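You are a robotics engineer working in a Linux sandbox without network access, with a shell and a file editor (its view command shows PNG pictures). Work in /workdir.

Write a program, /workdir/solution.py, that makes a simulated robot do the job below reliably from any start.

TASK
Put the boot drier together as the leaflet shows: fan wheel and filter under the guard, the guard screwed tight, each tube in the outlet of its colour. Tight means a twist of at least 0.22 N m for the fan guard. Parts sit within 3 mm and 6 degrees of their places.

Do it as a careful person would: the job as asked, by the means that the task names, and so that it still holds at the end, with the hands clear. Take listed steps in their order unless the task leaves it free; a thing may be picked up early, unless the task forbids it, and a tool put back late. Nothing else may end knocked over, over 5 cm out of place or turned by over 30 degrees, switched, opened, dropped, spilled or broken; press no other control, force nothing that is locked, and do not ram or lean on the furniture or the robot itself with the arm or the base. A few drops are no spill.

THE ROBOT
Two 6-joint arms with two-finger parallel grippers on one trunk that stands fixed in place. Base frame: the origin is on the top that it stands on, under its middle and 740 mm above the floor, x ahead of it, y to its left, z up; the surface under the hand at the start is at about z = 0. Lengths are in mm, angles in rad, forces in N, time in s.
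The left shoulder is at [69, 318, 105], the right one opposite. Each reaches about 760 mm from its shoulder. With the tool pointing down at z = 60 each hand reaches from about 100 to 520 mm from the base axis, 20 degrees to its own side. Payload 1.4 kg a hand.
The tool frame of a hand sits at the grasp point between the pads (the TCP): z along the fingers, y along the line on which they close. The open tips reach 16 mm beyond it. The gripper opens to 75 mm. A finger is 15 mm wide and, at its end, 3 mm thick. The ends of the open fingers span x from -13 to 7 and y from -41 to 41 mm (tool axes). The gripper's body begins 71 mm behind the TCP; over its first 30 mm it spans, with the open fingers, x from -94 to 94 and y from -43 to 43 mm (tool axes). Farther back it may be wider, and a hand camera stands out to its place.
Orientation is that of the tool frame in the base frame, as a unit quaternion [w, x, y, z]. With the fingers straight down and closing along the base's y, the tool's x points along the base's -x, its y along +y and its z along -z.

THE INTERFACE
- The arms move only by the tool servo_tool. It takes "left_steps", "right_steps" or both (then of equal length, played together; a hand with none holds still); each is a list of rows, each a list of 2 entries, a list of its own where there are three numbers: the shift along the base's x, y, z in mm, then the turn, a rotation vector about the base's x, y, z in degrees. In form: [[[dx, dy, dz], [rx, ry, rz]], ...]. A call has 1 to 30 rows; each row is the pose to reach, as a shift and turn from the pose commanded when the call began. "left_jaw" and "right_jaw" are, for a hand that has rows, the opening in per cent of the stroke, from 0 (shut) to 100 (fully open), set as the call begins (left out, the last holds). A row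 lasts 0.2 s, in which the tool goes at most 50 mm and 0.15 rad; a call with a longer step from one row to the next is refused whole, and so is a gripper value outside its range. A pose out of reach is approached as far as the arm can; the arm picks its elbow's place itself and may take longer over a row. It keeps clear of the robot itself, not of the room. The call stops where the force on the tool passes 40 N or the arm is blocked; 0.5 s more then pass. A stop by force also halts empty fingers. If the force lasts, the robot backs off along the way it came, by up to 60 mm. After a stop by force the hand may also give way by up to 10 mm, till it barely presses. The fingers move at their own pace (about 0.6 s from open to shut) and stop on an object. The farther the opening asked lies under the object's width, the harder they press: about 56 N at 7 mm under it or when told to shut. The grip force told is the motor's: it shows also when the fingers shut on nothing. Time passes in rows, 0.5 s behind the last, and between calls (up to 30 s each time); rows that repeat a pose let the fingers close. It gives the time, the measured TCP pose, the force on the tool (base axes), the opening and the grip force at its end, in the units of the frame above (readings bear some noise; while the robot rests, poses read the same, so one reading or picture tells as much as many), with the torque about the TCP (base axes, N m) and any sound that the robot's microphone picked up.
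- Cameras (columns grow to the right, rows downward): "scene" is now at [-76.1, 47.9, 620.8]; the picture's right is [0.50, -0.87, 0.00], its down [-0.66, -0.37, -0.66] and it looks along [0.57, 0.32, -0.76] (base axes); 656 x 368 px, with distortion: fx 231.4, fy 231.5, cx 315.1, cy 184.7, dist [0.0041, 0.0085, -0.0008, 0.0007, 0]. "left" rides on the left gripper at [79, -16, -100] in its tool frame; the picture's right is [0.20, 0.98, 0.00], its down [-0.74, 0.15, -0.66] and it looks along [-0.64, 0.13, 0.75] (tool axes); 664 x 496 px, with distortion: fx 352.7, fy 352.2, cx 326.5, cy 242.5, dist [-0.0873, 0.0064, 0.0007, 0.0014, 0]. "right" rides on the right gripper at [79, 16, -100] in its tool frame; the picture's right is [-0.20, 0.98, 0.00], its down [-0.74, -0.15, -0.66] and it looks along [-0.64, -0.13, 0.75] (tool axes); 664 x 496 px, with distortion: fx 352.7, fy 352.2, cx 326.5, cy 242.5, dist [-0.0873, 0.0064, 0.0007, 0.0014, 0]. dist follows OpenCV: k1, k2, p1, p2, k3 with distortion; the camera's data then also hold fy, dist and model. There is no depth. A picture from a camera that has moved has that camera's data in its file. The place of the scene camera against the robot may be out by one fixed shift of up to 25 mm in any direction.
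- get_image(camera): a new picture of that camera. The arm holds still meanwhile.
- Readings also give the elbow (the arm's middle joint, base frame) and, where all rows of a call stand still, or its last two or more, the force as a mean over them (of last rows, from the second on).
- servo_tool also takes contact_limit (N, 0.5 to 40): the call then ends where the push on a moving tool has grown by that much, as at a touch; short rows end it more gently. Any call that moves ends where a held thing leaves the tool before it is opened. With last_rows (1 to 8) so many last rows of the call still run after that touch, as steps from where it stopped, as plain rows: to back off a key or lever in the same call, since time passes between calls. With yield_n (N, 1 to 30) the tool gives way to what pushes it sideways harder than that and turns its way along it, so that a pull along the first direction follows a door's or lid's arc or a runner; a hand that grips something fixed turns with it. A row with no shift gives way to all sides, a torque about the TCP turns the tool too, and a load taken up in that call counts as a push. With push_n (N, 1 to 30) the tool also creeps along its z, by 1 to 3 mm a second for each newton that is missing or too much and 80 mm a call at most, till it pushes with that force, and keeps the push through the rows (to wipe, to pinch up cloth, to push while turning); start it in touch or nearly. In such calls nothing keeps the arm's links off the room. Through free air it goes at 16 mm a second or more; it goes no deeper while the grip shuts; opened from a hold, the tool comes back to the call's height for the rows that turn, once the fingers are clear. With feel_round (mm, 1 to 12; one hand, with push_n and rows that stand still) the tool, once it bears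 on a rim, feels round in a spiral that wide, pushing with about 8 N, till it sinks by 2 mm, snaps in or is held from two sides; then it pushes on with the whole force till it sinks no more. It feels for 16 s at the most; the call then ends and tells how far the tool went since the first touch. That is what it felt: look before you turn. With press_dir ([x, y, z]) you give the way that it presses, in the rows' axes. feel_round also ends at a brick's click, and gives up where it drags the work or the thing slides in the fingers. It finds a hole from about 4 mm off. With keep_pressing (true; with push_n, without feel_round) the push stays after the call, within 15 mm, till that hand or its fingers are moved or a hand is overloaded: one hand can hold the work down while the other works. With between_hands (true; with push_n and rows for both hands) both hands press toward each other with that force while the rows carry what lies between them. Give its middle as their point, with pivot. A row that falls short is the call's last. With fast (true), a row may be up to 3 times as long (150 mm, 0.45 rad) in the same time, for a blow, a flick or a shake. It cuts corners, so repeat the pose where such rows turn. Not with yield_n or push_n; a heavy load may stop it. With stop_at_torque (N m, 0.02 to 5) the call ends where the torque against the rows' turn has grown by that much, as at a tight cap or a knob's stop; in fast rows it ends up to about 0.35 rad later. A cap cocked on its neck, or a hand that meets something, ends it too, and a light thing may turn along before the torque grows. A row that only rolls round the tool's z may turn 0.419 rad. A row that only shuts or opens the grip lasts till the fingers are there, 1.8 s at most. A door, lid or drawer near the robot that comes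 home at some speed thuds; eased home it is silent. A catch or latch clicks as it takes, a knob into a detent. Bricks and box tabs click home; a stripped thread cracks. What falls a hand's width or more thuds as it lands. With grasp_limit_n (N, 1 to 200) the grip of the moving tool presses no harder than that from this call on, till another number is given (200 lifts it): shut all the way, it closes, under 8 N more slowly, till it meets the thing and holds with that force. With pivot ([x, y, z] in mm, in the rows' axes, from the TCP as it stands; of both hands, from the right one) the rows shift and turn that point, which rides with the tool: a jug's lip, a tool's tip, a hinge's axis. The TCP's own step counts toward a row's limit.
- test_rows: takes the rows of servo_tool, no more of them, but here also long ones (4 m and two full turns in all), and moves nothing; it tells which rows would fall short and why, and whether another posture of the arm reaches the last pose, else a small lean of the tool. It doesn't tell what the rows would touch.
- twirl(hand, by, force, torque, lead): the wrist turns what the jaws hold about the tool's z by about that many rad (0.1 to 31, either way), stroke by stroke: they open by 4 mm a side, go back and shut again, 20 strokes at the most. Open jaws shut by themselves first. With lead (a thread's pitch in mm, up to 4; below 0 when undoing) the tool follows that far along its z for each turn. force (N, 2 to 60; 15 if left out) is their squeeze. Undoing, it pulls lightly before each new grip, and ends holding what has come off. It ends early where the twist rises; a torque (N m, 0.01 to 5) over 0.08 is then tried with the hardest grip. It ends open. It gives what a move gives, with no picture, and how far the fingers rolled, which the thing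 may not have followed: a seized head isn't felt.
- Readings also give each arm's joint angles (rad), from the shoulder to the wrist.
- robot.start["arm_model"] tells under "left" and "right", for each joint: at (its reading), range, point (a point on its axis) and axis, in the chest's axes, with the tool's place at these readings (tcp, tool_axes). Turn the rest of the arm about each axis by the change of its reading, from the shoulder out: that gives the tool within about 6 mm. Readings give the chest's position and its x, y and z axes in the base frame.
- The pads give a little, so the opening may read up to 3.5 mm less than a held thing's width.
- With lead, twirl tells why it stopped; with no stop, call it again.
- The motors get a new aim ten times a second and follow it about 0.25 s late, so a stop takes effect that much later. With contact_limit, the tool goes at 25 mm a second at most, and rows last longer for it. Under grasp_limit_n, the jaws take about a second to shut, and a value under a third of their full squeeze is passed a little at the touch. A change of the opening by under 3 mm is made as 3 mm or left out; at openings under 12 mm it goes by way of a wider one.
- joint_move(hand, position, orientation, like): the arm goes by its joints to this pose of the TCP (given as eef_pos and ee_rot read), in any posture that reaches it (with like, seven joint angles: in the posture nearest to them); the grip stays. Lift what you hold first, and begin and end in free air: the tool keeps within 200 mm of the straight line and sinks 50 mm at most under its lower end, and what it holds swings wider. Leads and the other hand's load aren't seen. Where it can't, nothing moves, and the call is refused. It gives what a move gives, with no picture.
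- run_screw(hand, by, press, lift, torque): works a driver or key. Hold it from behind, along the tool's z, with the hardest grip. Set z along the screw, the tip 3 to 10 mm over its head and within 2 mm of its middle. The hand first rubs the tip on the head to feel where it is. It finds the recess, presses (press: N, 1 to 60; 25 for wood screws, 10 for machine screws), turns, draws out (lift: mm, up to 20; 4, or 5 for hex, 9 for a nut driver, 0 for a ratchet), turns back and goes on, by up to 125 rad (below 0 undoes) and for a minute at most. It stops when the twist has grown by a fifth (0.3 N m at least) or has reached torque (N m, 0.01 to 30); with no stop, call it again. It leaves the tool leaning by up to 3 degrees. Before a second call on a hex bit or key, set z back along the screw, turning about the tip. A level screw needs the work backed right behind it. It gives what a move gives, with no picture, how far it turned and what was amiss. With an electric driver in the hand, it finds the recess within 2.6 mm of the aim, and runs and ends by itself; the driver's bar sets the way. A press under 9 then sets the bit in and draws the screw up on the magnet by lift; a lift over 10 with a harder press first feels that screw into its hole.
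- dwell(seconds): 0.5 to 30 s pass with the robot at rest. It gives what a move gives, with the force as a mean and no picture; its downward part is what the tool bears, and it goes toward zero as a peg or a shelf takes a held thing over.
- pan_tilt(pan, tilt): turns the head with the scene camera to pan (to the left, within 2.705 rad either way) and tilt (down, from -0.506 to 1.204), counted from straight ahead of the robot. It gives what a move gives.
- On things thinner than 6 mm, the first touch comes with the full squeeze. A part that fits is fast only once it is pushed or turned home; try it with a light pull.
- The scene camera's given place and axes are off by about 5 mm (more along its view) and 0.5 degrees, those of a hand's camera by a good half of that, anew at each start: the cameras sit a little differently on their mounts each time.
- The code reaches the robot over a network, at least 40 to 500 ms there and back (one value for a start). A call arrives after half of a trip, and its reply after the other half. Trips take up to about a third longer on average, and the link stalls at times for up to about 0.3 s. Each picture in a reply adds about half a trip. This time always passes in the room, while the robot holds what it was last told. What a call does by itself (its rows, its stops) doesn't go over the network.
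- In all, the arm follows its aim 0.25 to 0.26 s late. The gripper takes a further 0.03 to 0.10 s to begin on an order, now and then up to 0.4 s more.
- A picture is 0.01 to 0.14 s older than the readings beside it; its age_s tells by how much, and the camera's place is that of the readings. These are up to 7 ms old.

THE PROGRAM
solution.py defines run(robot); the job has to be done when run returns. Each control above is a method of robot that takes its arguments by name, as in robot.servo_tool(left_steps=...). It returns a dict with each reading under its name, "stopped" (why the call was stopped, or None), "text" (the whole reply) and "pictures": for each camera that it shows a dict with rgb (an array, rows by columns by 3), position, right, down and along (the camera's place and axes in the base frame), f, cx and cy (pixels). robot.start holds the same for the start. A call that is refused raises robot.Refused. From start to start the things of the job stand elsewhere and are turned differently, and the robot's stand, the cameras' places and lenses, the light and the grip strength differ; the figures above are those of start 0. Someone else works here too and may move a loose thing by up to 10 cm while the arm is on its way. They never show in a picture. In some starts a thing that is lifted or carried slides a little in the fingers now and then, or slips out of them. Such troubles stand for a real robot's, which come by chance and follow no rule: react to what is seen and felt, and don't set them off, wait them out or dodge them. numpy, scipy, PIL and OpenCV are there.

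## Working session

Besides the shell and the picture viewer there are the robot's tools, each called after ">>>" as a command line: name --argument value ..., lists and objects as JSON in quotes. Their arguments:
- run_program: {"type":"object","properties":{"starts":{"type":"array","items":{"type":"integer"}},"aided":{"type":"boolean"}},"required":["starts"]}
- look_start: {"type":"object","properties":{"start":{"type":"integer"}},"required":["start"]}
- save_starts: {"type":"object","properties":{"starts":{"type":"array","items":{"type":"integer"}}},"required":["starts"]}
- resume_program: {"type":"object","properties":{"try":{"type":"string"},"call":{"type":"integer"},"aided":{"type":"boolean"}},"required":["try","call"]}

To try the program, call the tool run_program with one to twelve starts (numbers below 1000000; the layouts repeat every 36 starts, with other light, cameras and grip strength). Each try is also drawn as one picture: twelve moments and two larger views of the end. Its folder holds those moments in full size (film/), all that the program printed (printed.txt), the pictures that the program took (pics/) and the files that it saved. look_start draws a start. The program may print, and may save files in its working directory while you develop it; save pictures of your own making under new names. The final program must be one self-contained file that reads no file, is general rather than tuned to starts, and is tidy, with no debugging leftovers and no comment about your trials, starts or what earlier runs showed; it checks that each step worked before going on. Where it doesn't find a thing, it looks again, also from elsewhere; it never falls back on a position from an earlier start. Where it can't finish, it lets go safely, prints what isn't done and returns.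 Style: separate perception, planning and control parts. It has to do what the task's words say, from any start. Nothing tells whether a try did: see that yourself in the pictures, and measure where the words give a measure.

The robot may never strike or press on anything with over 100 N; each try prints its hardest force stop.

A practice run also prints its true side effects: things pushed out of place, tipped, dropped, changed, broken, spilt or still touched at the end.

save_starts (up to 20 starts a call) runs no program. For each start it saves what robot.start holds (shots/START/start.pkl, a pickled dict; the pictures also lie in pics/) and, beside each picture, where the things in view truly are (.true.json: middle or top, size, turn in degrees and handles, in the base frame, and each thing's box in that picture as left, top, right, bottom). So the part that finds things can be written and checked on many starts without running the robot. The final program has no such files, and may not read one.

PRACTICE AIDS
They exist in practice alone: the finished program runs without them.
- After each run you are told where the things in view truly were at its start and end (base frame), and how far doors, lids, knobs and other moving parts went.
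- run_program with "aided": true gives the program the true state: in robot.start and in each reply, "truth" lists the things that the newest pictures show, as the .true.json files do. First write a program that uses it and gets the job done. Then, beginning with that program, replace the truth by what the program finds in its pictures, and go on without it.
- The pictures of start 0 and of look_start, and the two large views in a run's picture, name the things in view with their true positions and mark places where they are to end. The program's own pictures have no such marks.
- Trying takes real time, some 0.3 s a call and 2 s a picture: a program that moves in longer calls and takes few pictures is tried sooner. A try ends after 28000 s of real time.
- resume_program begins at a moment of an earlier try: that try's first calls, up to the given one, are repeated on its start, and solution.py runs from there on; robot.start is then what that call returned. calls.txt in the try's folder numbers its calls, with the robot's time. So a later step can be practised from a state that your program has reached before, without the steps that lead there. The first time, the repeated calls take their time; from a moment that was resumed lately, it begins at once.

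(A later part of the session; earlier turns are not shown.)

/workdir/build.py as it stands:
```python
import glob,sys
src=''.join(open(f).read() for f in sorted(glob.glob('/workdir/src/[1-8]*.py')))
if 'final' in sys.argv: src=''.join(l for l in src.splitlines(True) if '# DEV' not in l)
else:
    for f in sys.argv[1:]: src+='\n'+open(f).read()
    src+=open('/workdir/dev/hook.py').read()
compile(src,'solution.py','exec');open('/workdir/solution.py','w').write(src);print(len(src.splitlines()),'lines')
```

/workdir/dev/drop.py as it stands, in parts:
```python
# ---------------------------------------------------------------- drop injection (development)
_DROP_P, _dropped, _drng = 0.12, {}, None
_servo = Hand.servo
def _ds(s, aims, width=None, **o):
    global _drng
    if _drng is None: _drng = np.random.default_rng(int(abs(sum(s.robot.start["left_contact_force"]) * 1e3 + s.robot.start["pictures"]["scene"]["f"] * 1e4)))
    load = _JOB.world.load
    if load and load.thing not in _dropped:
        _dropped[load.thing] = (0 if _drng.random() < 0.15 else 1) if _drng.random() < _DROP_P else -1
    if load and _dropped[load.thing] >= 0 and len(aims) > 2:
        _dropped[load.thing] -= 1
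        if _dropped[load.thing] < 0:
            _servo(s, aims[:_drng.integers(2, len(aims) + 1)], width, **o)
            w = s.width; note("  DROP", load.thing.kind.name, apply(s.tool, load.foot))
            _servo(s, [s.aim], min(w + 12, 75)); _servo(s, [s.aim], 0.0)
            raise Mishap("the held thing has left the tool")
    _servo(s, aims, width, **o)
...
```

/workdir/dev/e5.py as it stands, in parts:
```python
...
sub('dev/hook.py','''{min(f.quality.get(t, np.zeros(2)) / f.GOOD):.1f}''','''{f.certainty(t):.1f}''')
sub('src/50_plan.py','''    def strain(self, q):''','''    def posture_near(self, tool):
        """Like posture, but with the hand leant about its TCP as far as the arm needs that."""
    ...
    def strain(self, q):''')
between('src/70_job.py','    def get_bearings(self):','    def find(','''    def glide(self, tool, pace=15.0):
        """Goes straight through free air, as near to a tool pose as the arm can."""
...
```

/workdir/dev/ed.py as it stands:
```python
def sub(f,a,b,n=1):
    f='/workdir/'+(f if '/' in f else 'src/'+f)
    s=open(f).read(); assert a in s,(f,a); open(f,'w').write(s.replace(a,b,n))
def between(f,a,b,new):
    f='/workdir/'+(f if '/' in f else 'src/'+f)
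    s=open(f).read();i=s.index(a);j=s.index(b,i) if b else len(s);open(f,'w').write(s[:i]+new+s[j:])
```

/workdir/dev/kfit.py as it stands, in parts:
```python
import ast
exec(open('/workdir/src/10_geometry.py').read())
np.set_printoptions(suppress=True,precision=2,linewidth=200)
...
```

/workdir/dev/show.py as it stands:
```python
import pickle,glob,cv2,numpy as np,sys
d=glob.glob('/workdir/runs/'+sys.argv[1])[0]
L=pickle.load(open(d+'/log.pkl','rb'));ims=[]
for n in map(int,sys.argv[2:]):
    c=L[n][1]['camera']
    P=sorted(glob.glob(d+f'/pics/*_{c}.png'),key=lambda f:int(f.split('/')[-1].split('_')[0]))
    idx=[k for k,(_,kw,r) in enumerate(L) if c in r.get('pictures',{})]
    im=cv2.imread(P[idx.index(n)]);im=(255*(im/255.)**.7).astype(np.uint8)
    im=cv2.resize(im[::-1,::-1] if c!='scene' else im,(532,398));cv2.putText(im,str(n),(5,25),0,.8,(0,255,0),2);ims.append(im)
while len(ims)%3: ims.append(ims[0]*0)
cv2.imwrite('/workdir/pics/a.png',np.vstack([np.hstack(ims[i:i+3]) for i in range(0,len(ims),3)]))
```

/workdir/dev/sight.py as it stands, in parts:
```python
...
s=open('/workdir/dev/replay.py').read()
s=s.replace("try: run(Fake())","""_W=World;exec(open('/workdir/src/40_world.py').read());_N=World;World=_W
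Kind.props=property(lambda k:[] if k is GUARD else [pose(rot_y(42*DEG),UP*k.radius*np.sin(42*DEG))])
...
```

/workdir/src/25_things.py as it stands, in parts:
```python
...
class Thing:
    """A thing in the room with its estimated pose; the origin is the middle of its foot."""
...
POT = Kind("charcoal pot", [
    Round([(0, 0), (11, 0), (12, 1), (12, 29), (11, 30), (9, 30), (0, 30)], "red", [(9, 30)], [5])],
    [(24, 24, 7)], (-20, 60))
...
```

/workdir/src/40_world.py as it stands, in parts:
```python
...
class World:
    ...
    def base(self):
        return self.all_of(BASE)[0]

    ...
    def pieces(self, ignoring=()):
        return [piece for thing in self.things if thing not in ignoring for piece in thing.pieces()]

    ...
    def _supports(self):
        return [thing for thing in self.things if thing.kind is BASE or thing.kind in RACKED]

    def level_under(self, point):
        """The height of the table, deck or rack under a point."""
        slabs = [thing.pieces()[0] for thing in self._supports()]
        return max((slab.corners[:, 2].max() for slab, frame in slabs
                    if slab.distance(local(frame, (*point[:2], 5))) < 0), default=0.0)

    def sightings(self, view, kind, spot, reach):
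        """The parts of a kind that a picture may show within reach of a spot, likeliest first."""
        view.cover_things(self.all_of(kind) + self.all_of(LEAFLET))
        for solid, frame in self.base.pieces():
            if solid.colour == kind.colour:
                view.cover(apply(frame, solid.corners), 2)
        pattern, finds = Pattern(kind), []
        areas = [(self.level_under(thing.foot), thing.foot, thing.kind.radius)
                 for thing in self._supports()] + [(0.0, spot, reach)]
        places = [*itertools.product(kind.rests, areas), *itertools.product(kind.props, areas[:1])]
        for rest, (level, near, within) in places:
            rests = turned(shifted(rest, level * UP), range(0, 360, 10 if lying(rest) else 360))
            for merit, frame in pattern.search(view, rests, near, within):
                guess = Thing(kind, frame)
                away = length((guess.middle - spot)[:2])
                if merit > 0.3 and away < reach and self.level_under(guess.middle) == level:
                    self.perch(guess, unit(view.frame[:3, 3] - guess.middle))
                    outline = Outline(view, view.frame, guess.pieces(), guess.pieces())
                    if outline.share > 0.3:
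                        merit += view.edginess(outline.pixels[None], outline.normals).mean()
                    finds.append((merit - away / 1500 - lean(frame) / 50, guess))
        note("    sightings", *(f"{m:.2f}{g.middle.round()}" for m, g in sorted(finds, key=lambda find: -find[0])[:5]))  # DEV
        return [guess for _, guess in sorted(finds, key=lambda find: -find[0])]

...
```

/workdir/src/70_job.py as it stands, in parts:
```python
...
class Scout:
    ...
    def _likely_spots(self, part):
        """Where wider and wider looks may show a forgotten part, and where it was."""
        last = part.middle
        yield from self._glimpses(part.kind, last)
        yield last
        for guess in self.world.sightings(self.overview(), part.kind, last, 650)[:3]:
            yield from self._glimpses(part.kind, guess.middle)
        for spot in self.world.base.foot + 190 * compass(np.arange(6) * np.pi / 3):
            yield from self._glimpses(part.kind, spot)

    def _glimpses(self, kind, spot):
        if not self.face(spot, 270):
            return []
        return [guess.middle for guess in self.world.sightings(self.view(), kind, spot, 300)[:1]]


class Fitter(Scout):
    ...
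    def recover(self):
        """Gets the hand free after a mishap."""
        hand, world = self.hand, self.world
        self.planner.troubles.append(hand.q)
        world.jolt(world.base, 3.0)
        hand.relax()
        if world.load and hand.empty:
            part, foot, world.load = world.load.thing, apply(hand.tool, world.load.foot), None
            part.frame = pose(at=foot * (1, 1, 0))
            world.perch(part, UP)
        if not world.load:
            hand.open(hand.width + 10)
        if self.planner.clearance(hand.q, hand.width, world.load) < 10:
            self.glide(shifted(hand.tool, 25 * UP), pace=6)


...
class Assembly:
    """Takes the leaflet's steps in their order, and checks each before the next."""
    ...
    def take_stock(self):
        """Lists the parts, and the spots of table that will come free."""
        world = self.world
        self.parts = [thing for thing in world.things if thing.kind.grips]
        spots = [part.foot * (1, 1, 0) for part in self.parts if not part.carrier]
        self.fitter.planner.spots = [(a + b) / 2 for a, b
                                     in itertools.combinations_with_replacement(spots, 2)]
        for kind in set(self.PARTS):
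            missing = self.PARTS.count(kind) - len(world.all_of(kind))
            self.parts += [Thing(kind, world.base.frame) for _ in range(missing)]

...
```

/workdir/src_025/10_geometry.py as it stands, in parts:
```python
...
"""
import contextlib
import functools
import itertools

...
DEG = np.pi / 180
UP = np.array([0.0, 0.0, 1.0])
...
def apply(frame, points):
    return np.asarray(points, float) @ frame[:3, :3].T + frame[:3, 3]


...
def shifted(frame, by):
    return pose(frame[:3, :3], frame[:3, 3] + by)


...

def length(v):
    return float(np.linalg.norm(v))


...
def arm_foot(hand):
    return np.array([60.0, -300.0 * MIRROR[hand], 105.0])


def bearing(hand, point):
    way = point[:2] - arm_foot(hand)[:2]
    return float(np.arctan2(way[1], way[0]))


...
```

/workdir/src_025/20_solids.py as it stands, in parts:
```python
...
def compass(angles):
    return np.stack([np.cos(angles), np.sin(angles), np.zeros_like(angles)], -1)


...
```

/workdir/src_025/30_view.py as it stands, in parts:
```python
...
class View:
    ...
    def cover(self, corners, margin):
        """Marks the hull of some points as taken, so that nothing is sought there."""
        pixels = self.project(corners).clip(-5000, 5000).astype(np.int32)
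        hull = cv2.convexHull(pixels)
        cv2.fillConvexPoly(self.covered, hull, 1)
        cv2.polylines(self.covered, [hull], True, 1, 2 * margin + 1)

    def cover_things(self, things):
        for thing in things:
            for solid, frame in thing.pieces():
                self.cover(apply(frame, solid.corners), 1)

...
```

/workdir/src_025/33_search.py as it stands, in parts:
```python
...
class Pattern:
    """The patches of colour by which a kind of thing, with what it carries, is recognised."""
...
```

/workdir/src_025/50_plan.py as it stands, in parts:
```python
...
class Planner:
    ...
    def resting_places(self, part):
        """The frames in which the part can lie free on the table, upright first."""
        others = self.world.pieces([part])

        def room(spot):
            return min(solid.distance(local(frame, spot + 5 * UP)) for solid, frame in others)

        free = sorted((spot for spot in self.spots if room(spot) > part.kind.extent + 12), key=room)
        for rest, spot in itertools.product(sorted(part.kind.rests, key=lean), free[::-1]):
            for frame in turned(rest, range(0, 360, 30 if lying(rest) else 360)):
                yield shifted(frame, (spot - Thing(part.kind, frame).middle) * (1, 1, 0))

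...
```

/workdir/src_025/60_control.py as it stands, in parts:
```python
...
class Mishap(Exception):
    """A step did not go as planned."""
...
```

```bash
cd /workdir && cat > dev/e.py <<'E'
from ed import *
sub('10_geometry.py','import contextlib\n','import contextlib\nimport copy\n')
between('40_world.py','    def sightings(self, view, kind, spot, reach):','        pattern, finds = Pattern(kind), []','''    def _without_decoys(self, view, kind):
        """A copy of the view with all covered that is known and may pass for a part of the kind."""
        view = copy.copy(view)
        view.covered = view.covered.copy()
        view.cover_things(thing for thing in self.things if thing not in self._supports())
        for solid, frame in self.base.pieces():
            if solid.colour == kind.colour:
                view.cover(apply(frame, solid.corners), 2)
        return view

    def sightings(self, view, kind, spot, reach):
        """The parts of a kind that a picture may show within reach of a spot, likeliest first."""
        view = self._without_decoys(view, kind)
''')
sub('70_job.py','''        for spot in self.world.base.foot + 190 * compass(np.arange(6) * np.pi / 3):
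            yield from self._glimpses(part.kind, spot)
''','''        for swing, radius in itertools.product((0, 40, -40, 80, -80), (250, 500)):
            way = compass(bearing(self.hand.name, last) + swing * DEG)
            yield from self._glimpses(part.kind, level(arm_foot(self.hand.name)) + radius * way)
''')
sub('10_geometry.py','''def length(v):''','''def level(v):
    """The vector without its vertical part."""
    return v * (1, 1, 0)


def length(v):''')
sub('70_job.py','foot * (1, 1, 0))','level(foot))')
sub('70_job.py','part.foot * (1, 1, 0) for','level(part.foot) for')
sub('50_plan.py','(spot - Thing(part.kind, frame).middle) * (1, 1, 0))','level(spot - Thing(part.kind, frame).middle))')
sub('40_world.py','for rest, (level, near, within) in places:','for rest, (floor, near, within) in places:')
sub('40_world.py','shifted(rest, level * UP)','shifted(rest, floor * UP)')
sub('40_world.py','self.level_under(guess.middle) == level:','self.level_under(guess.middle) == floor:')
sub('50_plan.py','''        """The frames in which the part can lie free on the table, upright first."""
        others = self.world.pieces([part])
''','''        """The frames in which the part can be left free on the table, the most upright first.

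        A flat part may also be left leaning, since it then falls upright.
        """
        kind, others = part.kind, self.world.pieces([part])
        rests = kind.rests + (kind.props if kind.height < kind.radius else [])
''')
sub('50_plan.py','room(spot) > part.kind.extent + 12','room(spot) > kind.extent + 12')
sub('50_plan.py','sorted(part.kind.rests, key=lean)','sorted(rests, key=lean)')
sub('50_plan.py','level(spot - Thing(part.kind, frame).middle))','level(spot - Thing(kind, frame).middle))')
E
cd dev && python e.py && cd .. && grep -n "level\b" src/*.py | grep -v '"""' | cut -c1-150; sed -i 's/_DROP_P, _dropped, _drng = 0.12/_DROP_P, _dropped, _drng = 0.15/; s/if _drng.random() < _DROP_P else/if _drng.random() < (0.6 if load.thing.kind in (WHEEL, FILTER, GUARD) else _DROP_P) else/' dev/drop.py && python build.py dev/drop.py
```

```text
src/10_geometry.py:92:def level(v):
src/30_view.py:47:    def on_level(self, pixels, height, frame=None):
src/30_view.py:109:        level = 8 * (cv2.blur(self.smooth.mean(2), (7, 7)) + 40)[..., None]
src/30_view.py:110:        gx, gy = (cv2.Sobel(self.smooth, cv2.CV_32F, *order) / level for order in ((1, 0), (0, 1)))
src/33_search.py:84:                spots = view.on_level(thinned(np.argwhere(blobs)[:, ::-1], 20000), middles[0, 2])[:, :2]
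src/40_world.py:127:            slopes[:3, k] = (view.on_level(pixel, thing.middle[2], nudged(camera, step))
src/40_world.py:128:                             - view.on_level(pixel, thing.middle[2]))[0] / 1e-3
src/50_plan.py:299:                yield shifted(frame, level(spot - Thing(kind, frame).middle))
src/70_job.py:24:        self.middle = finds[0][1][:3, 3] if finds else view.on_level(view.centre, 0)[0]
src/70_job.py:162:            yield from self._glimpses(part.kind, level(arm_foot(self.hand.name)) + radius * way)
src/70_job.py:360:            part.frame = pose(at=level(foot))
src/70_job.py:400:        spots = [level(part.foot) for part in self.parts if not part.carrier]
2558 lines
```

```bash
cd /workdir && sed -i 's/        level = 8 \* (cv2.blur/        scale = 8 * (cv2.blur/; s/\*order) \/ level for/*order) \/ scale for/' src/30_view.py && cat > dev/short.py <<'E'

_fill0 = Assembly.fill
def _fs(s, seat):
    if seat.kind is POT: raise Mishap("SHORT")
    return _fill0(s, seat)
Assembly.fill = _fs
Assembly.undone = lambda s: [str(len(s.filled)), str(s.tight)]
E
python build.py dev/drop.py dev/short.py
```

```text
2566 lines
```

>>> run_program --starts '[133,103,105,108,109,114,116,123]' --aided true

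```text
start 133: the program ran to its end; ended at 343 s after 209 calls; force stops 0; side effects: none; picture: runs/028_start133/film.png
truly, at the start (base frame, mm): fan wheel middle [222.0, -203.0, 10.0], turned -66.0 degrees; air filter middle [321.0, -293.0, 6.0], turned -34.0 degrees; charcoal pot middle [267.0, -38.0, 15.0], turned -38.0 degrees; charcoal pot middle [483.0, -425.0, 15.0], turned -66.0 degrees; glove tube middle [156.0, 70.0, 45.0], turned -35.0 degrees; glove nozzle middle [648.0, -388.0, 42.0], turned -47.0 degrees; boot tube middle [201.0, 136.0, 60.0], turned -35.0 degrees; boot nozzle middle [706.0, -334.0, 37.0], turned -47.0 degrees; boot tube middle [259.0, 96.0, 60.0], turned -35.0 degrees; boot nozzle middle [754.0, -386.0, 37.0], turned -47.0 degrees; glove tube middle [213.0, 30.0, 45.0], turned -35.0 degrees; glove nozzle middle [695.0, -440.0, 42.0], turned -47.0 degrees; fan guard middle [365.0, -362.0, 10.0], turned -47.0 degrees; blower base middle [403.0, -205.0, 35.0], turned -45.0 degrees; tube board middle [207.0, 83.0, 11.0], turned -35.0 degrees; leaflet middle [600.0, 69.0, 133.0], turned -42.0 degrees
truly, at the end (base frame, mm): air filter middle [403.0, -205.0, 72.0], turned -22.0 degrees; charcoal pot middle [267.0, -38.0, 15.0], turned -38.0 degrees; charcoal pot middle [483.0, -425.0, 15.0], turned -66.0 degrees; glove tube middle [156.0, 70.0, 45.0], turned -35.0 degrees; glove nozzle middle [648.0, -388.0, 42.0], turned -47.0 degrees; boot tube middle [201.0, 136.0, 60.0], turned -35.0 degrees; boot nozzle middle [706.0, -334.0, 37.0], turned -47.0 degrees; boot tube middle [259.0, 96.0, 60.0], turned -35.0 degrees; boot nozzle middle [754.0, -386.0, 37.0], turned -47.0 degrees; glove tube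 middle [213.0, 30.0, 45.0], turned -35.0 degrees; glove nozzle middle [695.0, -440.0, 42.0], turned -47.0 degrees; fan guard middle [403.0, -205.0, 71.0], turned -33.0 degrees; tube board middle [207.0, 83.0, 11.0], turned -35.0 degrees; leaflet middle [600.0, 69.0, 133.0], turned -42.0 degrees; blower base middle [403.0, -205.0, 35.0], turned -45.0 degrees
Stopped because SHORT. Not done: 3, True.
calls 210 mishaps {'held thing has left the tool': 1, 'T': 1}

start 103: the program ran to its end; ended at 545 s after 275 calls; force stops 0; side effects: none; picture: runs/028_start103/film.png
truly, at the start (base frame, mm): fan wheel middle [433.0, 402.0, 10.0], turned -168.0 degrees; air filter middle [335.0, 305.0, 6.0], turned -135.0 degrees; charcoal pot middle [388.0, 452.0, 15.0], turned -134.0 degrees; charcoal pot middle [193.0, 142.0, 15.0], turned -130.0 degrees; glove tube middle [588.0, 517.0, 45.0], turned -109.0 degrees; glove nozzle middle [260.0, 27.0, 42.0], turned -105.0 degrees; boot tube middle [664.0, 491.0, 60.0], turned -109.0 degrees; boot nozzle middle [337.0, 6.0, 37.0], turned -105.0 degrees; boot tube middle [641.0, 425.0, 60.0], turned -109.0 degrees; boot nozzle middle [319.0, -61.0, 37.0], turned -105.0 degrees; glove tube middle [566.0, 450.0, 45.0], turned -109.0 degrees; glove nozzle middle [242.0, -41.0, 42.0], turned -105.0 degrees; fan guard middle [266.0, 258.0, 10.0], turned -105.0 degrees; nozzle holder middle [289.0, -17.0, 11.0], turned -105.0 degrees
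truly, at the end (base frame, mm): air filter middle [432.0, 234.0, 72.0], turned 90.0 degrees; charcoal pot middle [388.0, 452.0, 15.0], turned -134.0 degrees; charcoal pot middle [193.0, 142.0, 15.0], turned -130.0 degrees; glove tube middle [588.0, 517.0, 45.0], turned -109.0 degrees; glove nozzle middle [260.0, 27.0, 42.0], turned -105.0 degrees; boot tube middle [664.0, 491.0, 60.0], turned -109.0 degrees; boot nozzle middle [337.0, 6.0, 37.0], turned -105.0 degrees; boot tube middle [641.0, 425.0, 60.0], turned -109.0 degrees; boot nozzle middle [319.0, -61.0, 37.0], turned -105.0 degrees; glove tube middle [566.0, 450.0, 45.0], turned -109.0 degrees; glove nozzle middle [242.0, -41.0, 42.0], turned -105.0 degrees; fan guard middle [432.0, 233.0, 71.0], turned -121.0 degrees; nozzle holder middle [289.0, -17.0, 11.0], turned -105.0 degrees; blower base middle [432.0, 233.0, 35.0], turned -135.0 degrees; leaflet middle [672.0, 132.0, 133.0], turned -116.0 degrees
Stopped because SHORT. Not done: 3, True.
calls 276 mishaps {'held thing has left the tool': 1, 'air filter does not sit in its place': 2, 'T': 1}

start 105: the program ran to its end; ended at 381 s after 254 calls; force stops 0; side effects: none; picture: runs/028_start105/film.png
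truly, at the start (base frame, mm): fan wheel middle [332.0, 403.0, 10.0], turned -142.0 degrees; air filter middle [344.0, 313.0, 6.0], turned -123.0 degrees; charcoal pot middle [370.0, 443.0, 15.0], turned -159.0 degrees; charcoal pot middle [192.0, 195.0, 15.0], turned -115.0 degrees; glove tube middle [522.0, 615.0, 45.0], turned -118.0 degrees; glove nozzle middle [230.0, 74.0, 42.0], turned -156.0 degrees; boot tube middle [592.0, 578.0, 60.0], turned -118.0 degrees; boot nozzle middle [263.0, 1.0, 37.0], turned -156.0 degrees; boot tube middle [560.0, 516.0, 60.0], turned -118.0 degrees; boot nozzle middle [199.0, -28.0, 37.0], turned -156.0 degrees; glove tube middle [489.0, 553.0, 45.0], turned -118.0 degrees; glove nozzle middle [166.0, 45.0, 42.0], turned -156.0 degrees; fan guard middle [270.0, 273.0, 10.0], turned -135.0 degrees; leaflet middle [540.0, -27.0, 133.0], turned -140.0 degrees; tube board middle [541.0, 565.0, 11.0], turned -118.0 degrees; nozzle holder middle [214.0, 23.0, 11.0], turned -156.0 degrees
truly, at the end (base frame, mm): air filter middle [431.0, 233.0, 72.0], turned -61.0 degrees; charcoal pot middle [370.0, 443.0, 15.0], turned -159.0 degrees; charcoal pot middle [192.0, 195.0, 15.0], turned -115.0 degrees; glove tube middle [522.0, 615.0, 45.0], turned -118.0 degrees; glove nozzle middle [230.0, 74.0, 42.0], turned -156.0 degrees; boot tube middle [592.0, 578.0, 60.0], turned -118.0 degrees; boot nozzle middle [263.0, 1.0, 37.0], turned -156.0 degrees; boot tube middle [560.0, 516.0, 60.0], turned -118.0 degrees; boot nozzle middle [199.0, -28.0, 37.0], turned -156.0 degrees; glove tube middle [489.0, 553.0, 45.0], turned -118.0 degrees; glove nozzle middle [166.0, 45.0, 42.0], turned -156.0 degrees; fan guard middle [431.0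, 233.0, 71.0], turned -141.0 degrees; leaflet middle [540.0, -27.0, 133.0], turned -140.0 degrees; blower base middle [431.0, 233.0, 35.0], turned -135.0 degrees; nozzle holder middle [214.0, 23.0, 11.0], turned -156.0 degrees
Stopped because SHORT. Not done: 3, True.
calls 255 mishaps {'held thing has left the tool': 3, 'T': 1}

start 108: the program ran to its end; ended at 321 s after 179 calls; force stops 0; side effects: none; picture: runs/028_start108/film.png
truly, at the start (base frame, mm): fan wheel middle [381.0, 386.0, 10.0], turned -122.0 degrees; air filter middle [333.0, 331.0, 6.0], turned -120.0 degrees; charcoal pot middle [343.0, 433.0, 15.0], turned -97.0 degrees; charcoal pot middle [234.0, 355.0, 15.0], turned -172.0 degrees; glove tube middle [547.0, 583.0, 45.0], turned -95.0 degrees; glove nozzle middle [265.0, 28.0, 42.0], turned -115.0 degrees; boot tube middle [626.0, 576.0, 60.0], turned -95.0 degrees; boot nozzle middle [337.0, -6.0, 37.0], turned -115.0 degrees; boot tube middle [620.0, 506.0, 60.0], turned -95.0 degrees; boot nozzle middle [307.0, -69.0, 37.0], turned -115.0 degrees; glove tube middle [541.0, 513.0, 45.0], turned -95.0 degrees; glove nozzle middle [235.0, -35.0, 42.0], turned -115.0 degrees; fan guard middle [257.0, 274.0, 10.0], turned -127.0 degrees; nozzle holder middle [286.0, -21.0, 11.0], turned -115.0 degrees; tube board middle [583.0, 544.0, 11.0], turned -95.0 degrees
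truly, at the end (base frame, mm): air filter middle [431.0, 234.0, 72.0], turned -143.0 degrees; charcoal pot middle [343.0, 433.0, 15.0], turned -97.0 degrees; charcoal pot middle [234.0, 355.0, 15.0], turned -172.0 degrees; glove tube middle [547.0, 583.0, 45.0], turned -95.0 degrees; glove nozzle middle [265.0, 28.0, 42.0], turned -115.0 degrees; boot tube middle [626.0, 576.0, 60.0], turned -95.0 degrees; boot nozzle middle [337.0, -6.0, 37.0], turned -115.0 degrees; boot tube middle [620.0, 506.0, 60.0], turned -95.0 degrees; boot nozzle middle [307.0, -69.0, 37.0], turned -115.0 degrees; glove tube middle [541.0, 513.0, 45.0], turned -95.0 degrees; glove nozzle middle [235.0, -35.0, 42.0], turned -115.0 degrees; fan guard middle [333.0, 332.0, 10.0], turned 127.0 degrees; nozzle holder middle [286.0, -21.0, 11.0], turned -115.0 degrees; blower base middle [431.0, 233.0, 35.0], turned -135.0 degrees
Stopped because the fan guard stays on the rim. Not done: 2, False.
calls 180 mishaps {'held thing has left the tool': 1, 'fan guard stays on the rim': 6}

start 109: the program ran to its end; ended at 344 s after 212 calls; force stops 0; side effects: none; picture: runs/028_start109/film.png
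truly, at the start (base frame, mm): fan wheel middle [443.0, 409.0, 10.0], turned -123.0 degrees; air filter middle [339.0, 338.0, 6.0], turned -129.0 degrees; charcoal pot middle [398.0, 440.0, 15.0], turned -135.0 degrees; charcoal pot middle [192.0, 238.0, 15.0], turned -145.0 degrees; glove tube middle [575.0, 586.0, 45.0], turned -131.0 degrees; glove nozzle middle [221.0, 74.0, 42.0], turned -136.0 degrees; boot tube middle [636.0, 534.0, 60.0], turned -131.0 degrees; boot nozzle middle [277.0, 17.0, 37.0], turned -136.0 degrees; boot tube middle [591.0, 481.0, 60.0], turned -131.0 degrees; boot nozzle middle [227.0, -32.0, 37.0], turned -136.0 degrees; glove tube middle [530.0, 533.0, 45.0], turned -131.0 degrees; glove nozzle middle [171.0, 25.0, 42.0], turned -136.0 degrees; fan guard middle [293.0, 253.0, 10.0], turned -144.0 degrees; leaflet middle [621.0, -17.0, 133.0], turned -137.0 degrees; nozzle holder middle [224.0, 21.0, 11.0], turned -136.0 degrees; tube board middle [583.0, 533.0, 11.0], turned -131.0 degrees
truly, at the end (base frame, mm): air filter middle [432.0, 233.0, 72.0], turned -162.0 degrees; charcoal pot middle [398.0, 440.0, 15.0], turned -135.0 degrees; charcoal pot middle [192.0, 238.0, 15.0], turned -145.0 degrees; glove tube middle [575.0, 586.0, 45.0], turned -131.0 degrees; glove nozzle middle [221.0, 74.0, 42.0], turned -136.0 degrees; boot tube middle [636.0, 534.0, 60.0], turned -131.0 degrees; boot nozzle middle [277.0, 17.0, 37.0], turned -136.0 degrees; boot tube middle [591.0, 481.0, 60.0], turned -131.0 degrees; boot nozzle middle [227.0, -32.0, 37.0], turned -136.0 degrees; glove tube middle [530.0, 533.0, 45.0], turned -131.0 degrees; glove nozzle middle [171.0, 25.0, 42.0], turned -136.0 degrees; fan guard middle [431.0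, 233.0, 71.0], turned -144.0 degrees; blower base middle [431.0, 233.0, 35.0], turned -135.0 degrees; leaflet middle [621.0, -17.0, 133.0], turned -137.0 degrees; nozzle holder middle [224.0, 21.0, 11.0], turned -136.0 degrees
Stopped because SHORT. Not done: 3, True.
calls 213 mishaps {'held thing has left the tool': 1, 'T': 1}

start 114: the program ran to its end; ended at 1132 s after 580 calls; force stops 0; side effects: none; picture: runs/028_start114/film.png
truly, at the start (base frame, mm): fan wheel middle [256.0, -225.0, 10.0], turned -57.0 degrees; air filter middle [309.0, -290.0, 6.0], turned -33.0 degrees; charcoal pot middle [222.0, -172.0, 15.0], turned -22.0 degrees; charcoal pot middle [577.0, -358.0, 15.0], turned -24.0 degrees; glove tube middle [108.0, -64.0, 45.0], turned -30.0 degrees; glove nozzle middle [655.0, -423.0, 42.0], turned -22.0 degrees; boot tube middle [148.0, 5.0, 60.0], turned -30.0 degrees; boot nozzle middle [685.0, -349.0, 37.0], turned -22.0 degrees; boot tube middle [209.0, -30.0, 60.0], turned -30.0 degrees; boot nozzle middle [750.0, -375.0, 37.0], turned -22.0 degrees; glove tube middle [169.0, -99.0, 45.0], turned -30.0 degrees; fan guard middle [355.0, -399.0, 10.0], turned -29.0 degrees; blower base middle [403.0, -205.0, 35.0], turned -45.0 degrees; leaflet middle [596.0, -37.0, 133.0], turned -40.0 degrees; nozzle holder middle [702.0, -399.0, 11.0], turned -22.0 degrees; tube board middle [158.0, -47.0, 11.0], turned -30.0 degrees
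truly, at the end (base frame, mm): air filter middle [403.0, -205.0, 72.0], turned -21.0 degrees; charcoal pot middle [222.0, -172.0, 15.0], turned -22.0 degrees; charcoal pot middle [577.0, -358.0, 15.0], turned -24.0 degrees; glove tube middle [108.0, -64.0, 45.0], turned -30.0 degrees; glove nozzle middle [655.0, -423.0, 42.0], turned -22.0 degrees; boot tube middle [148.0, 5.0, 60.0], turned -30.0 degrees; boot nozzle middle [685.0, -349.0, 37.0], turned -22.0 degrees; boot tube middle [209.0, -30.0, 60.0], turned -30.0 degrees; boot nozzle middle [750.0, -375.0, 37.0], turned -22.0 degrees; glove tube middle [169.0, -99.0, 45.0], turned -30.0 degrees; glove nozzle middle [720.0, -449.0, 42.0], turned -22.0 degrees; fan guard middle [320.0, -197.0, 55.0], turned 141.0 degrees; blower base middle [403.0, -205.0, 35.0], turned -45.0 degrees; leaflet middle [596.0, -37.0, 133.0], turned -40.0 degrees; tube board middle [158.0, -47.0, 11.0], turned -30.0 degrees
Stopped because the fan guard is nowhere to be seen. Not done: 2, False.
calls 581 mishaps {'held thing has left the tool': 2, 'fan guard is nowhere to be seen': 6}

start 116: the program ran to its end; ended at 377 s after 244 calls; force stops 0; side effects: none; picture: runs/028_start116/film.png
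truly, at the start (base frame, mm): fan wheel middle [399.0, 393.0, 10.0], turned -126.0 degrees; air filter middle [345.0, 326.0, 6.0], turned -131.0 degrees; charcoal pot middle [486.0, 465.0, 15.0], turned -138.0 degrees; charcoal pot middle [193.0, 239.0, 15.0], turned -147.0 degrees; glove tube middle [703.0, 441.0, 45.0], turned -113.0 degrees; glove nozzle middle [155.0, 74.0, 42.0], turned -124.0 degrees; boot tube middle [777.0, 410.0, 60.0], turned -113.0 degrees; boot nozzle middle [221.0, 30.0, 37.0], turned -124.0 degrees; boot tube middle [750.0, 345.0, 60.0], turned -113.0 degrees; boot nozzle middle [182.0, -29.0, 37.0], turned -124.0 degrees; glove tube middle [676.0, 376.0, 45.0], turned -113.0 degrees; glove nozzle middle [116.0, 16.0, 42.0], turned -124.0 degrees; fan guard middle [295.0, 257.0, 10.0], turned -131.0 degrees; blower base middle [431.0, 233.0, 35.0], turned -135.0 degrees; leaflet middle [539.0, -65.0, 133.0], turned -149.0 degrees; tube board middle [727.0, 393.0, 11.0], turned -113.0 degrees
truly, at the end (base frame, mm): air filter middle [431.0, 233.0, 72.0], turned -144.0 degrees; charcoal pot middle [486.0, 465.0, 15.0], turned -138.0 degrees; charcoal pot middle [193.0, 239.0, 15.0], turned -147.0 degrees; glove tube middle [703.0, 441.0, 45.0], turned -113.0 degrees; glove nozzle middle [155.0, 74.0, 42.0], turned -124.0 degrees; boot nozzle middle [221.0, 30.0, 37.0], turned -124.0 degrees; boot tube middle [750.0, 345.0, 60.0], turned -113.0 degrees; boot nozzle middle [182.0, -29.0, 37.0], turned -124.0 degrees; glove tube middle [676.0, 376.0, 45.0], turned -113.0 degrees; glove nozzle middle [116.0, 16.0, 42.0], turned -124.0 degrees; fan guard middle [432.0, 233.0, 71.0], turned -90.0 degrees; leaflet middle [539.0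, -65.0, 133.0], turned -149.0 degrees; blower base middle [432.0, 233.0, 35.0], turned -135.0 degrees; nozzle holder middle [169.0, 23.0, 11.0], turned -124.0 degrees
Stopped because SHORT. Not done: 3, True.
calls 245 mishaps {'held thing has left the tool': 2, 'fan guard stays on the rim': 1, 'T': 1}

start 123: the program ran to its end; ended at 379 s after 257 calls; force stops 0; side effects: none; picture: runs/028_start123/film.png
truly, at the start (base frame, mm): fan wheel middle [313.0, 365.0, 10.0], turned -116.0 degrees; air filter middle [353.0, 302.0, 6.0], turned -132.0 degrees; charcoal pot middle [504.0, 432.0, 15.0], turned -141.0 degrees; charcoal pot middle [213.0, 331.0, 15.0], turned -169.0 degrees; glove tube middle [551.0, 605.0, 45.0], turned -137.0 degrees; glove nozzle middle [220.0, 87.0, 42.0], turned -143.0 degrees; boot tube middle [606.0, 546.0, 60.0], turned -137.0 degrees; boot nozzle middle [268.0, 23.0, 37.0], turned -143.0 degrees; boot tube middle [555.0, 498.0, 60.0], turned -137.0 degrees; boot nozzle middle [212.0, -19.0, 37.0], turned -143.0 degrees; glove tube middle [500.0, 557.0, 45.0], turned -137.0 degrees; glove nozzle middle [164.0, 45.0, 42.0], turned -143.0 degrees; fan guard middle [279.0, 262.0, 10.0], turned -149.0 degrees; leaflet middle [571.0, -96.0, 133.0], turned -133.0 degrees; nozzle holder middle [216.0, 34.0, 11.0], turned -143.0 degrees; tube board middle [553.0, 551.0, 11.0], turned -137.0 degrees
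truly, at the end (base frame, mm): air filter middle [432.0, 234.0, 72.0], turned -123.0 degrees; charcoal pot middle [504.0, 432.0, 15.0], turned -141.0 degrees; charcoal pot middle [213.0, 331.0, 15.0], turned -169.0 degrees; glove tube middle [551.0, 605.0, 45.0], turned -137.0 degrees; glove nozzle middle [220.0, 87.0, 42.0], turned -143.0 degrees; boot tube middle [606.0, 546.0, 60.0], turned -137.0 degrees; boot nozzle middle [268.0, 23.0, 37.0], turned -143.0 degrees; boot tube middle [555.0, 498.0, 60.0], turned -137.0 degrees; boot nozzle middle [212.0, -19.0, 37.0], turned -143.0 degrees; glove tube middle [500.0, 557.0, 45.0], turned -137.0 degrees; glove nozzle middle [164.0, 45.0, 42.0], turned -143.0 degrees; fan guard middle [432.0, 233.0, 71.0], turned -130.0 degrees; blower base middle [432.0, 233.0, 35.0], turned -135.0 degrees; leaflet middle [571.0, -96.0, 133.0], turned -133.0 degrees; nozzle holder middle [216.0, 34.0, 11.0], turned -143.0 degrees
Stopped because SHORT. Not done: 3, True.
calls 258 mishaps {'held thing has left the tool': 3, 'T': 1}
```

```bash
cd /workdir && for s in 103 108 116; do echo "## $s"; awk '/^[0-9]+ /{n=$1} /DROP|!!|  found|truth|regrasp|^==|placed|STIR/{print n, $0}' runs/028_start$s/notes.txt | cut -c1-120 | sed -n '/DROP/,$p' | head -n 19 ; done;  grep -A60 "DROP fan g" runs/028_start114/notes.txt | grep -v servo | cut -c1-150 | head -12; python dev/show.py 028_start114 $(grep -A100 "DROP fan g" runs/028_start114/notes.txt | grep " pic " | awk '{print $1}' | head -3); cp pics/a.png pics/b.png;  python dev/show.py 028_start108 $(grep -A100 "DROP fan g" runs/028_start108/notes.txt | grep " pic " | awk '{print $1}' | head -3); python -c "
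import cv2,numpy as np;cv2.imwrite('pics/a.png',np.vstack([cv2.imread('pics/b.png'),cv2.imread('pics/a.png')]))"
```

```text
## 103
62   DROP air filter [432.5 239.4 102.4]
64 !! MISHAP the held thing has left the tool
75   found [433.6 239.3  66.9] [-0.  -0.2  1. ]
75   truth ([431.0, 237.0, 73.0], 11) est [433.6 238.1  72.8] 10.76
75 == air filter cost 1.34 tilt 20.00 h 20.31
93   STIRRED 3.46 T[-3.6  1.8  4.2] 0
108   misplaced [-2.4 -3.6  2.3] 9.17 T[-2.7  2.6  1.2] 10
108 !! MISHAP the air filter does not sit in its place
110 == air filter cost 1.25 tilt 20.00 h 20.31
128   STIRRED 4.27 T[-1.6  2.3  4.2] 1
143   misplaced [-4.4 -2.1  2.4] 10.29 T[-0.7  2.5  1.2] 11
143 !! MISHAP the air filter does not sit in its place
145 == air filter cost 1.43 tilt 20.00 h 20.31
163   STIRRED 2.18 T[-2.9 -2.   1.2] 1
169   placed [ 0.1 -0.2  0.9] 0.27 T[-2.7 -1.8  0.2] 0
169 == fan guard cost 1.29 tilt 5.00 h 18.47
196   placed [-0.3 -0.   1.7] 0.65 T[-0.9 -0.9  0.7] 0
272 !! MISHAP SHORT
## 108
86   DROP fan guard [416.8 239.3  88.1]
88 !! MISHAP the held thing has left the tool
112   found [222.8 294.2  -0. ] [-0.  0.  1.]
112   truth ([222.0, 294.0, 10.0], 180) est [222.7 294.3   9.2] 1.50
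112 == fan guard cost 1.58 tilt 5.00 h 18.47
130   STIRRED 10.80 T[ 0.5 -0.7 11.7] 180
130 !! MISHAP the fan guard stays on the rim
138   STIRRED 10.78 T[ 0.5 -0.3 11.7] 180
138 !! MISHAP the fan guard stays on the rim
147   STIRRED 10.94 T[ 0.6 -0.9 11.7] 180
147 !! MISHAP the fan guard stays on the rim
155   STIRRED 10.67 T[ 0.3 -1.3 11.7] 180
155 !! MISHAP the fan guard stays on the rim
163   STIRRED 10.97 T[-1.   2.6 11.7] 180
163 !! MISHAP the fan guard stays on the rim
171   STIRRED 10.57 T[-2.5 -0.2 11.7] 180
171 !! MISHAP the fan guard stays on the rim
## 116
38   DROP fan wheel [432.5 235.4 104.5]
40 !! MISHAP the held thing has left the tool
51   found [433.  234.4  44.6] [0. 0. 1.]
51   truth ([431.0, 234.0, 55.0], 0) est [433.1 234.5  54.6] 0.82
51 == fan wheel cost 1.76 tilt 25.00 h 26.47
76   placed [-0.6  0.3 -0.5] 0.78 T[-1.5 -0.6  0.2] 0
76 == air filter cost 1.45 tilt 5.00 h 20.96
99   placed [0.4 0.2 0.7] 0.19 T[-1.5 -0.9  0.3] 0
99 == fan guard cost 1.51 tilt 10.00 h 18.39
112   DROP fan guard [427.  232.8  87.6]
114 !! MISHAP the held thing has left the tool
126   STIRRED 23.91 T[ -1.3 -26.7  11.7] 0
126 !! MISHAP the fan guard stays on the rim
144   found [257.4 293.9   0.1] [-0. -0.  1.]
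144   truth ([256.0, 294.0, 10.0], 0) est [257.3 293.8   9.4] 0.97
144 == fan guard cost 1.44 tilt 5.00 h 18.47
168   placed [-0.4  0.2  1.3] 0.71 T[-1.3 -0.6  0.7] 0
241 !! MISHAP SHORT
  DROP fan guard [ 397.4 -207.5   93.2]
!! MISHAP the held thing has left the tool
118 pic right
    sightings 0.33[ 297. -217.   53.] 0.32[ 296. -219.   54.]
121 pic right
    sightings
    guess [ 397.  -207.1   48. ] [0. 0. 1.] 0.29 1.00 [ 397.  -207.1   57.2] 0.00 1.45
    guess [ 397.  -207.1   48. ] [0. 0. 1.] 0.30 0.90 [ 397.  -207.1   57.2] 0.00 1.45
124 pic right
    sightings
    guess [ 397.  -207.1   48. ] [0. 0. 1.] 0.38 0.82 [ 397.  -207.1   57.2] 0.00 1.45
    guess [ 397.  -207.1   48. ] [0. 0. 1.] 0.47 0.74 [ 402.3 -208.2   60.7] 2.24 4.25
```

View /workdir/pics/a.png

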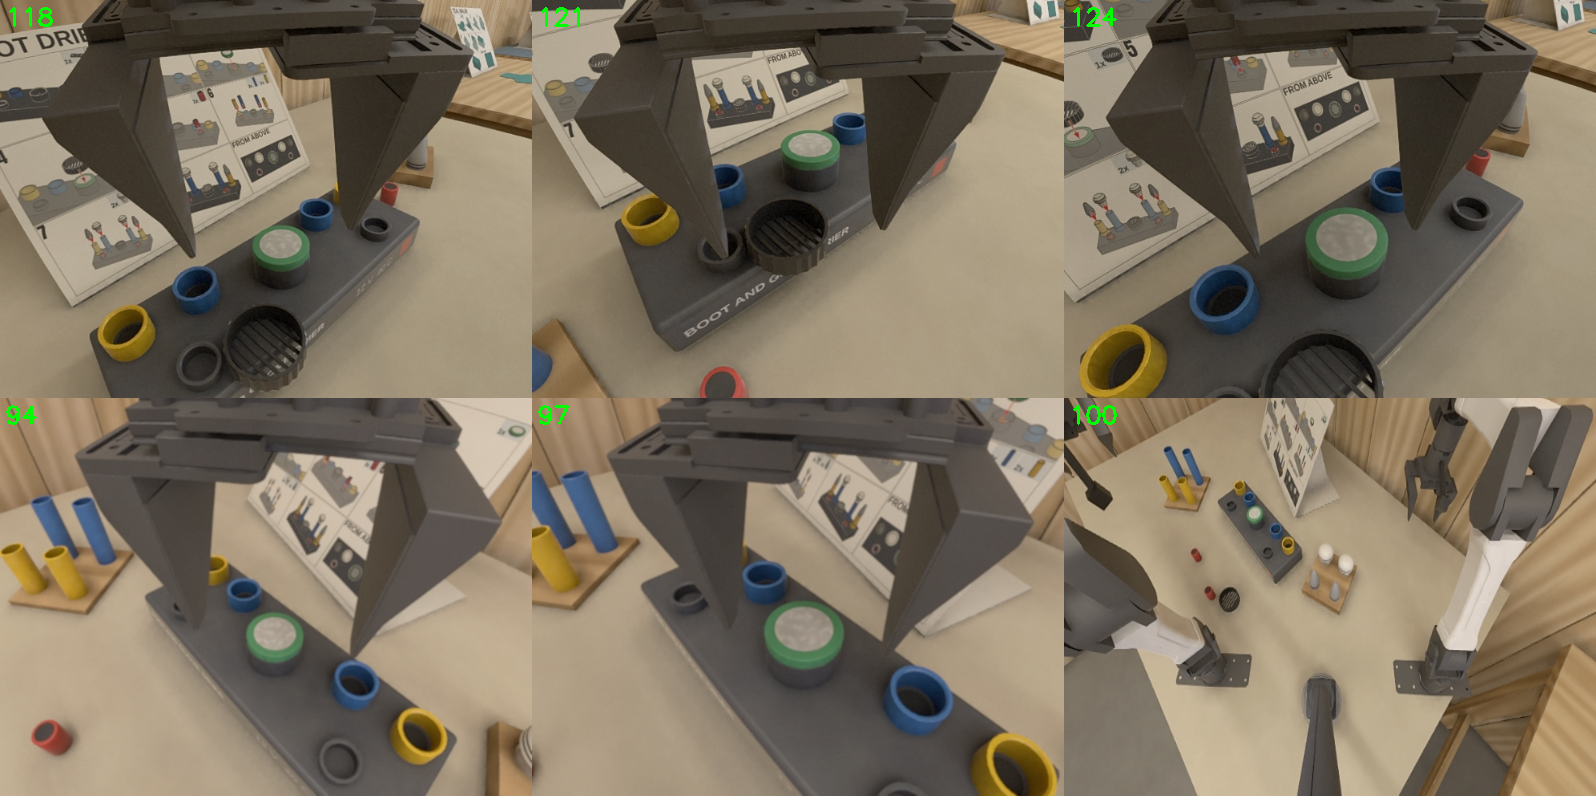

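```bash
cd /workdir && python build.py final && awk 'length>100{print FILENAME":"FNR": "length}' solution.py | wc -l; for f in src/*.py; do grep -v "# DEV" $f | awk -v f=$f 'length>100{print $0}'; done; python -m pyflakes solution.py 2>&1 | head; grep -n "note(\|_true\|_errors" solution.py
```

```text
2426 lines
37
                    self.edges.append((*self.corners[np.delete(hull.simplices[face], corner)], a, b))
    Round([(0, 0), (11.6, 0), (11.6, 16), (16.1, 16), (16.1, 28), (24, 36.2), (24, 50), (17.2, 58.9),
           (7.6, 61.8), (0, 61.8)], "white", [(24.2, z) for z in (40, 42, 45, 47)], [0, 2, 3, 4, 5])],
    Convex([(x, y, z) for x in (-150, 150) for y, z in ((-92, 0), (96, 0), (20, 210))], spacing=60.0)],
PLATES = {hand: Convex(box_corners((-36, 36), (-100, 100), (-105, -95)) + arm_foot(hand), spacing=100.0)
        offsets, sag, seat, foot, leftover = (self.errors if errors is None else errors).reshape(5, 6)
            red, blue, light = logs[..., 0] - logs[..., 1], logs[..., 2] - logs[..., 1], logs[..., 1]
        contrast = (here >= np.maximum(before, after)) * here / (2.9 * colours[:, 2:-2].mean(2) + 20)
    room = [cv2.distanceTransform(1 - other.covered, cv2.DIST_L2, 3).clip(max=25) for other in views]
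                cv2.fillPoly(blobs, [cv2.convexHull(contour) if patch.colour in HUES else contour], 1)
                spots = view.on_level(thinned(np.argwhere(blobs)[:, ::-1], 20000), middles[0, 2])[:, :2]
        slope = ((moved - self.view.project(points, camera)[:, None]) * normals[:, None]).sum(2) / 0.05
        return [(thing, local(thing.frame, point), pixel) for merit, point, pixel in slides if merit]
        slopes = np.tile(((moved - pixels[:, None]) * normals[:, None]).sum(2) / 0.05, (len(views), 1))
        mount = shifted(mount, np.linalg.solve(slopes.T @ (slopes * weight[:, None]) + 0.05 * np.eye(3),
    return pose(turn_between(axis, unit(axis * [1, 0, 1])) @ in_tool[:3, :3], in_tool[:3, 3] * [1, 0, 1])
            (3 + int(free - mouth) // 3, (self.lead, mouth, 1, 0, 2.0)), (7, (play, mouth, 1, side, 2.0)),
        return [(self.tool(*state[:3]), state[3] * self.way - state[4] * UP) for state in states[1:]]
                   for solid, frame in link_pieces(self.hand, q)[:2] + [(PLATES[self.hand], pose())])
        """Postures that lead from start to goal, rising as far as needed; None if there are none."""
        ends = [(forward(self.hand, q), self.clearance(q, width, self.world.load)) for q in (start, goal)]
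            [start, self._raised(start, top + rise, inward), self._raised(goal, top + rise, inward), goal]
            raised = solve_joints(self.hand, shifted(tool, UP * (height - tool[2, 3]) - pull * compass(q[0])))
            needed = min(wanted, *(have - 1.5 + 0.12 * length(tool[:3, 3] - end[:3, 3]) for end, have in ends))
            pick_cost, pick = self.easiest_spin(part.frame, hold, free_lift(part), opening_for(width),
                place_cost, place = self.easiest_spin(seat.frame(seat.home), hold, seat.free + 12 - seat.home,
                    best = Grasp(part, inverse(part.frame) @ pick, width, cost + pick_cost + place_cost)
                                                           entry.tool(seat.play + 3, seat.mouth - 3, 1))]
        """Of the tool poses that hold a round part at frame and can rise: the cheapest and its cost."""
            rough = solve_joints(self.hand, shifted(tool, -25 * compass(bearing(self.hand, tool[:3, 3]))))
            if rough is not None and self._room(rough).min() > -0.1 and 0.3 * abs(rough[5]) < limit + 0.05:
        """The aim at which the soft joints hold a true tool pose and press at a point of the tool."""
        return forward(self.name, (q + levers @ force / self.STIFFNESS).clip(JOINT_LOW + 0.01, JOINT_HIGH - 0.01))
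        options[self.name + "_steps"] = [[step[:3].tolist(), (step[3:] / DEG).tolist()] for step in steps]
        self.servo([nudged(self.aim, step * (k + 1)) for k in range(count)] + [aim] * rest, **options)
            guard.frame = seat.frame(max(GUARD_LOOSE - max(seat.wound, 0) * THREAD_LEAD, GUARD_TIGHT))
            print(f"Stopped because {mishap}. Not done: {', '.join(self.undone()) or 'last check'}.")
python3.13: No module named pyflakes
```

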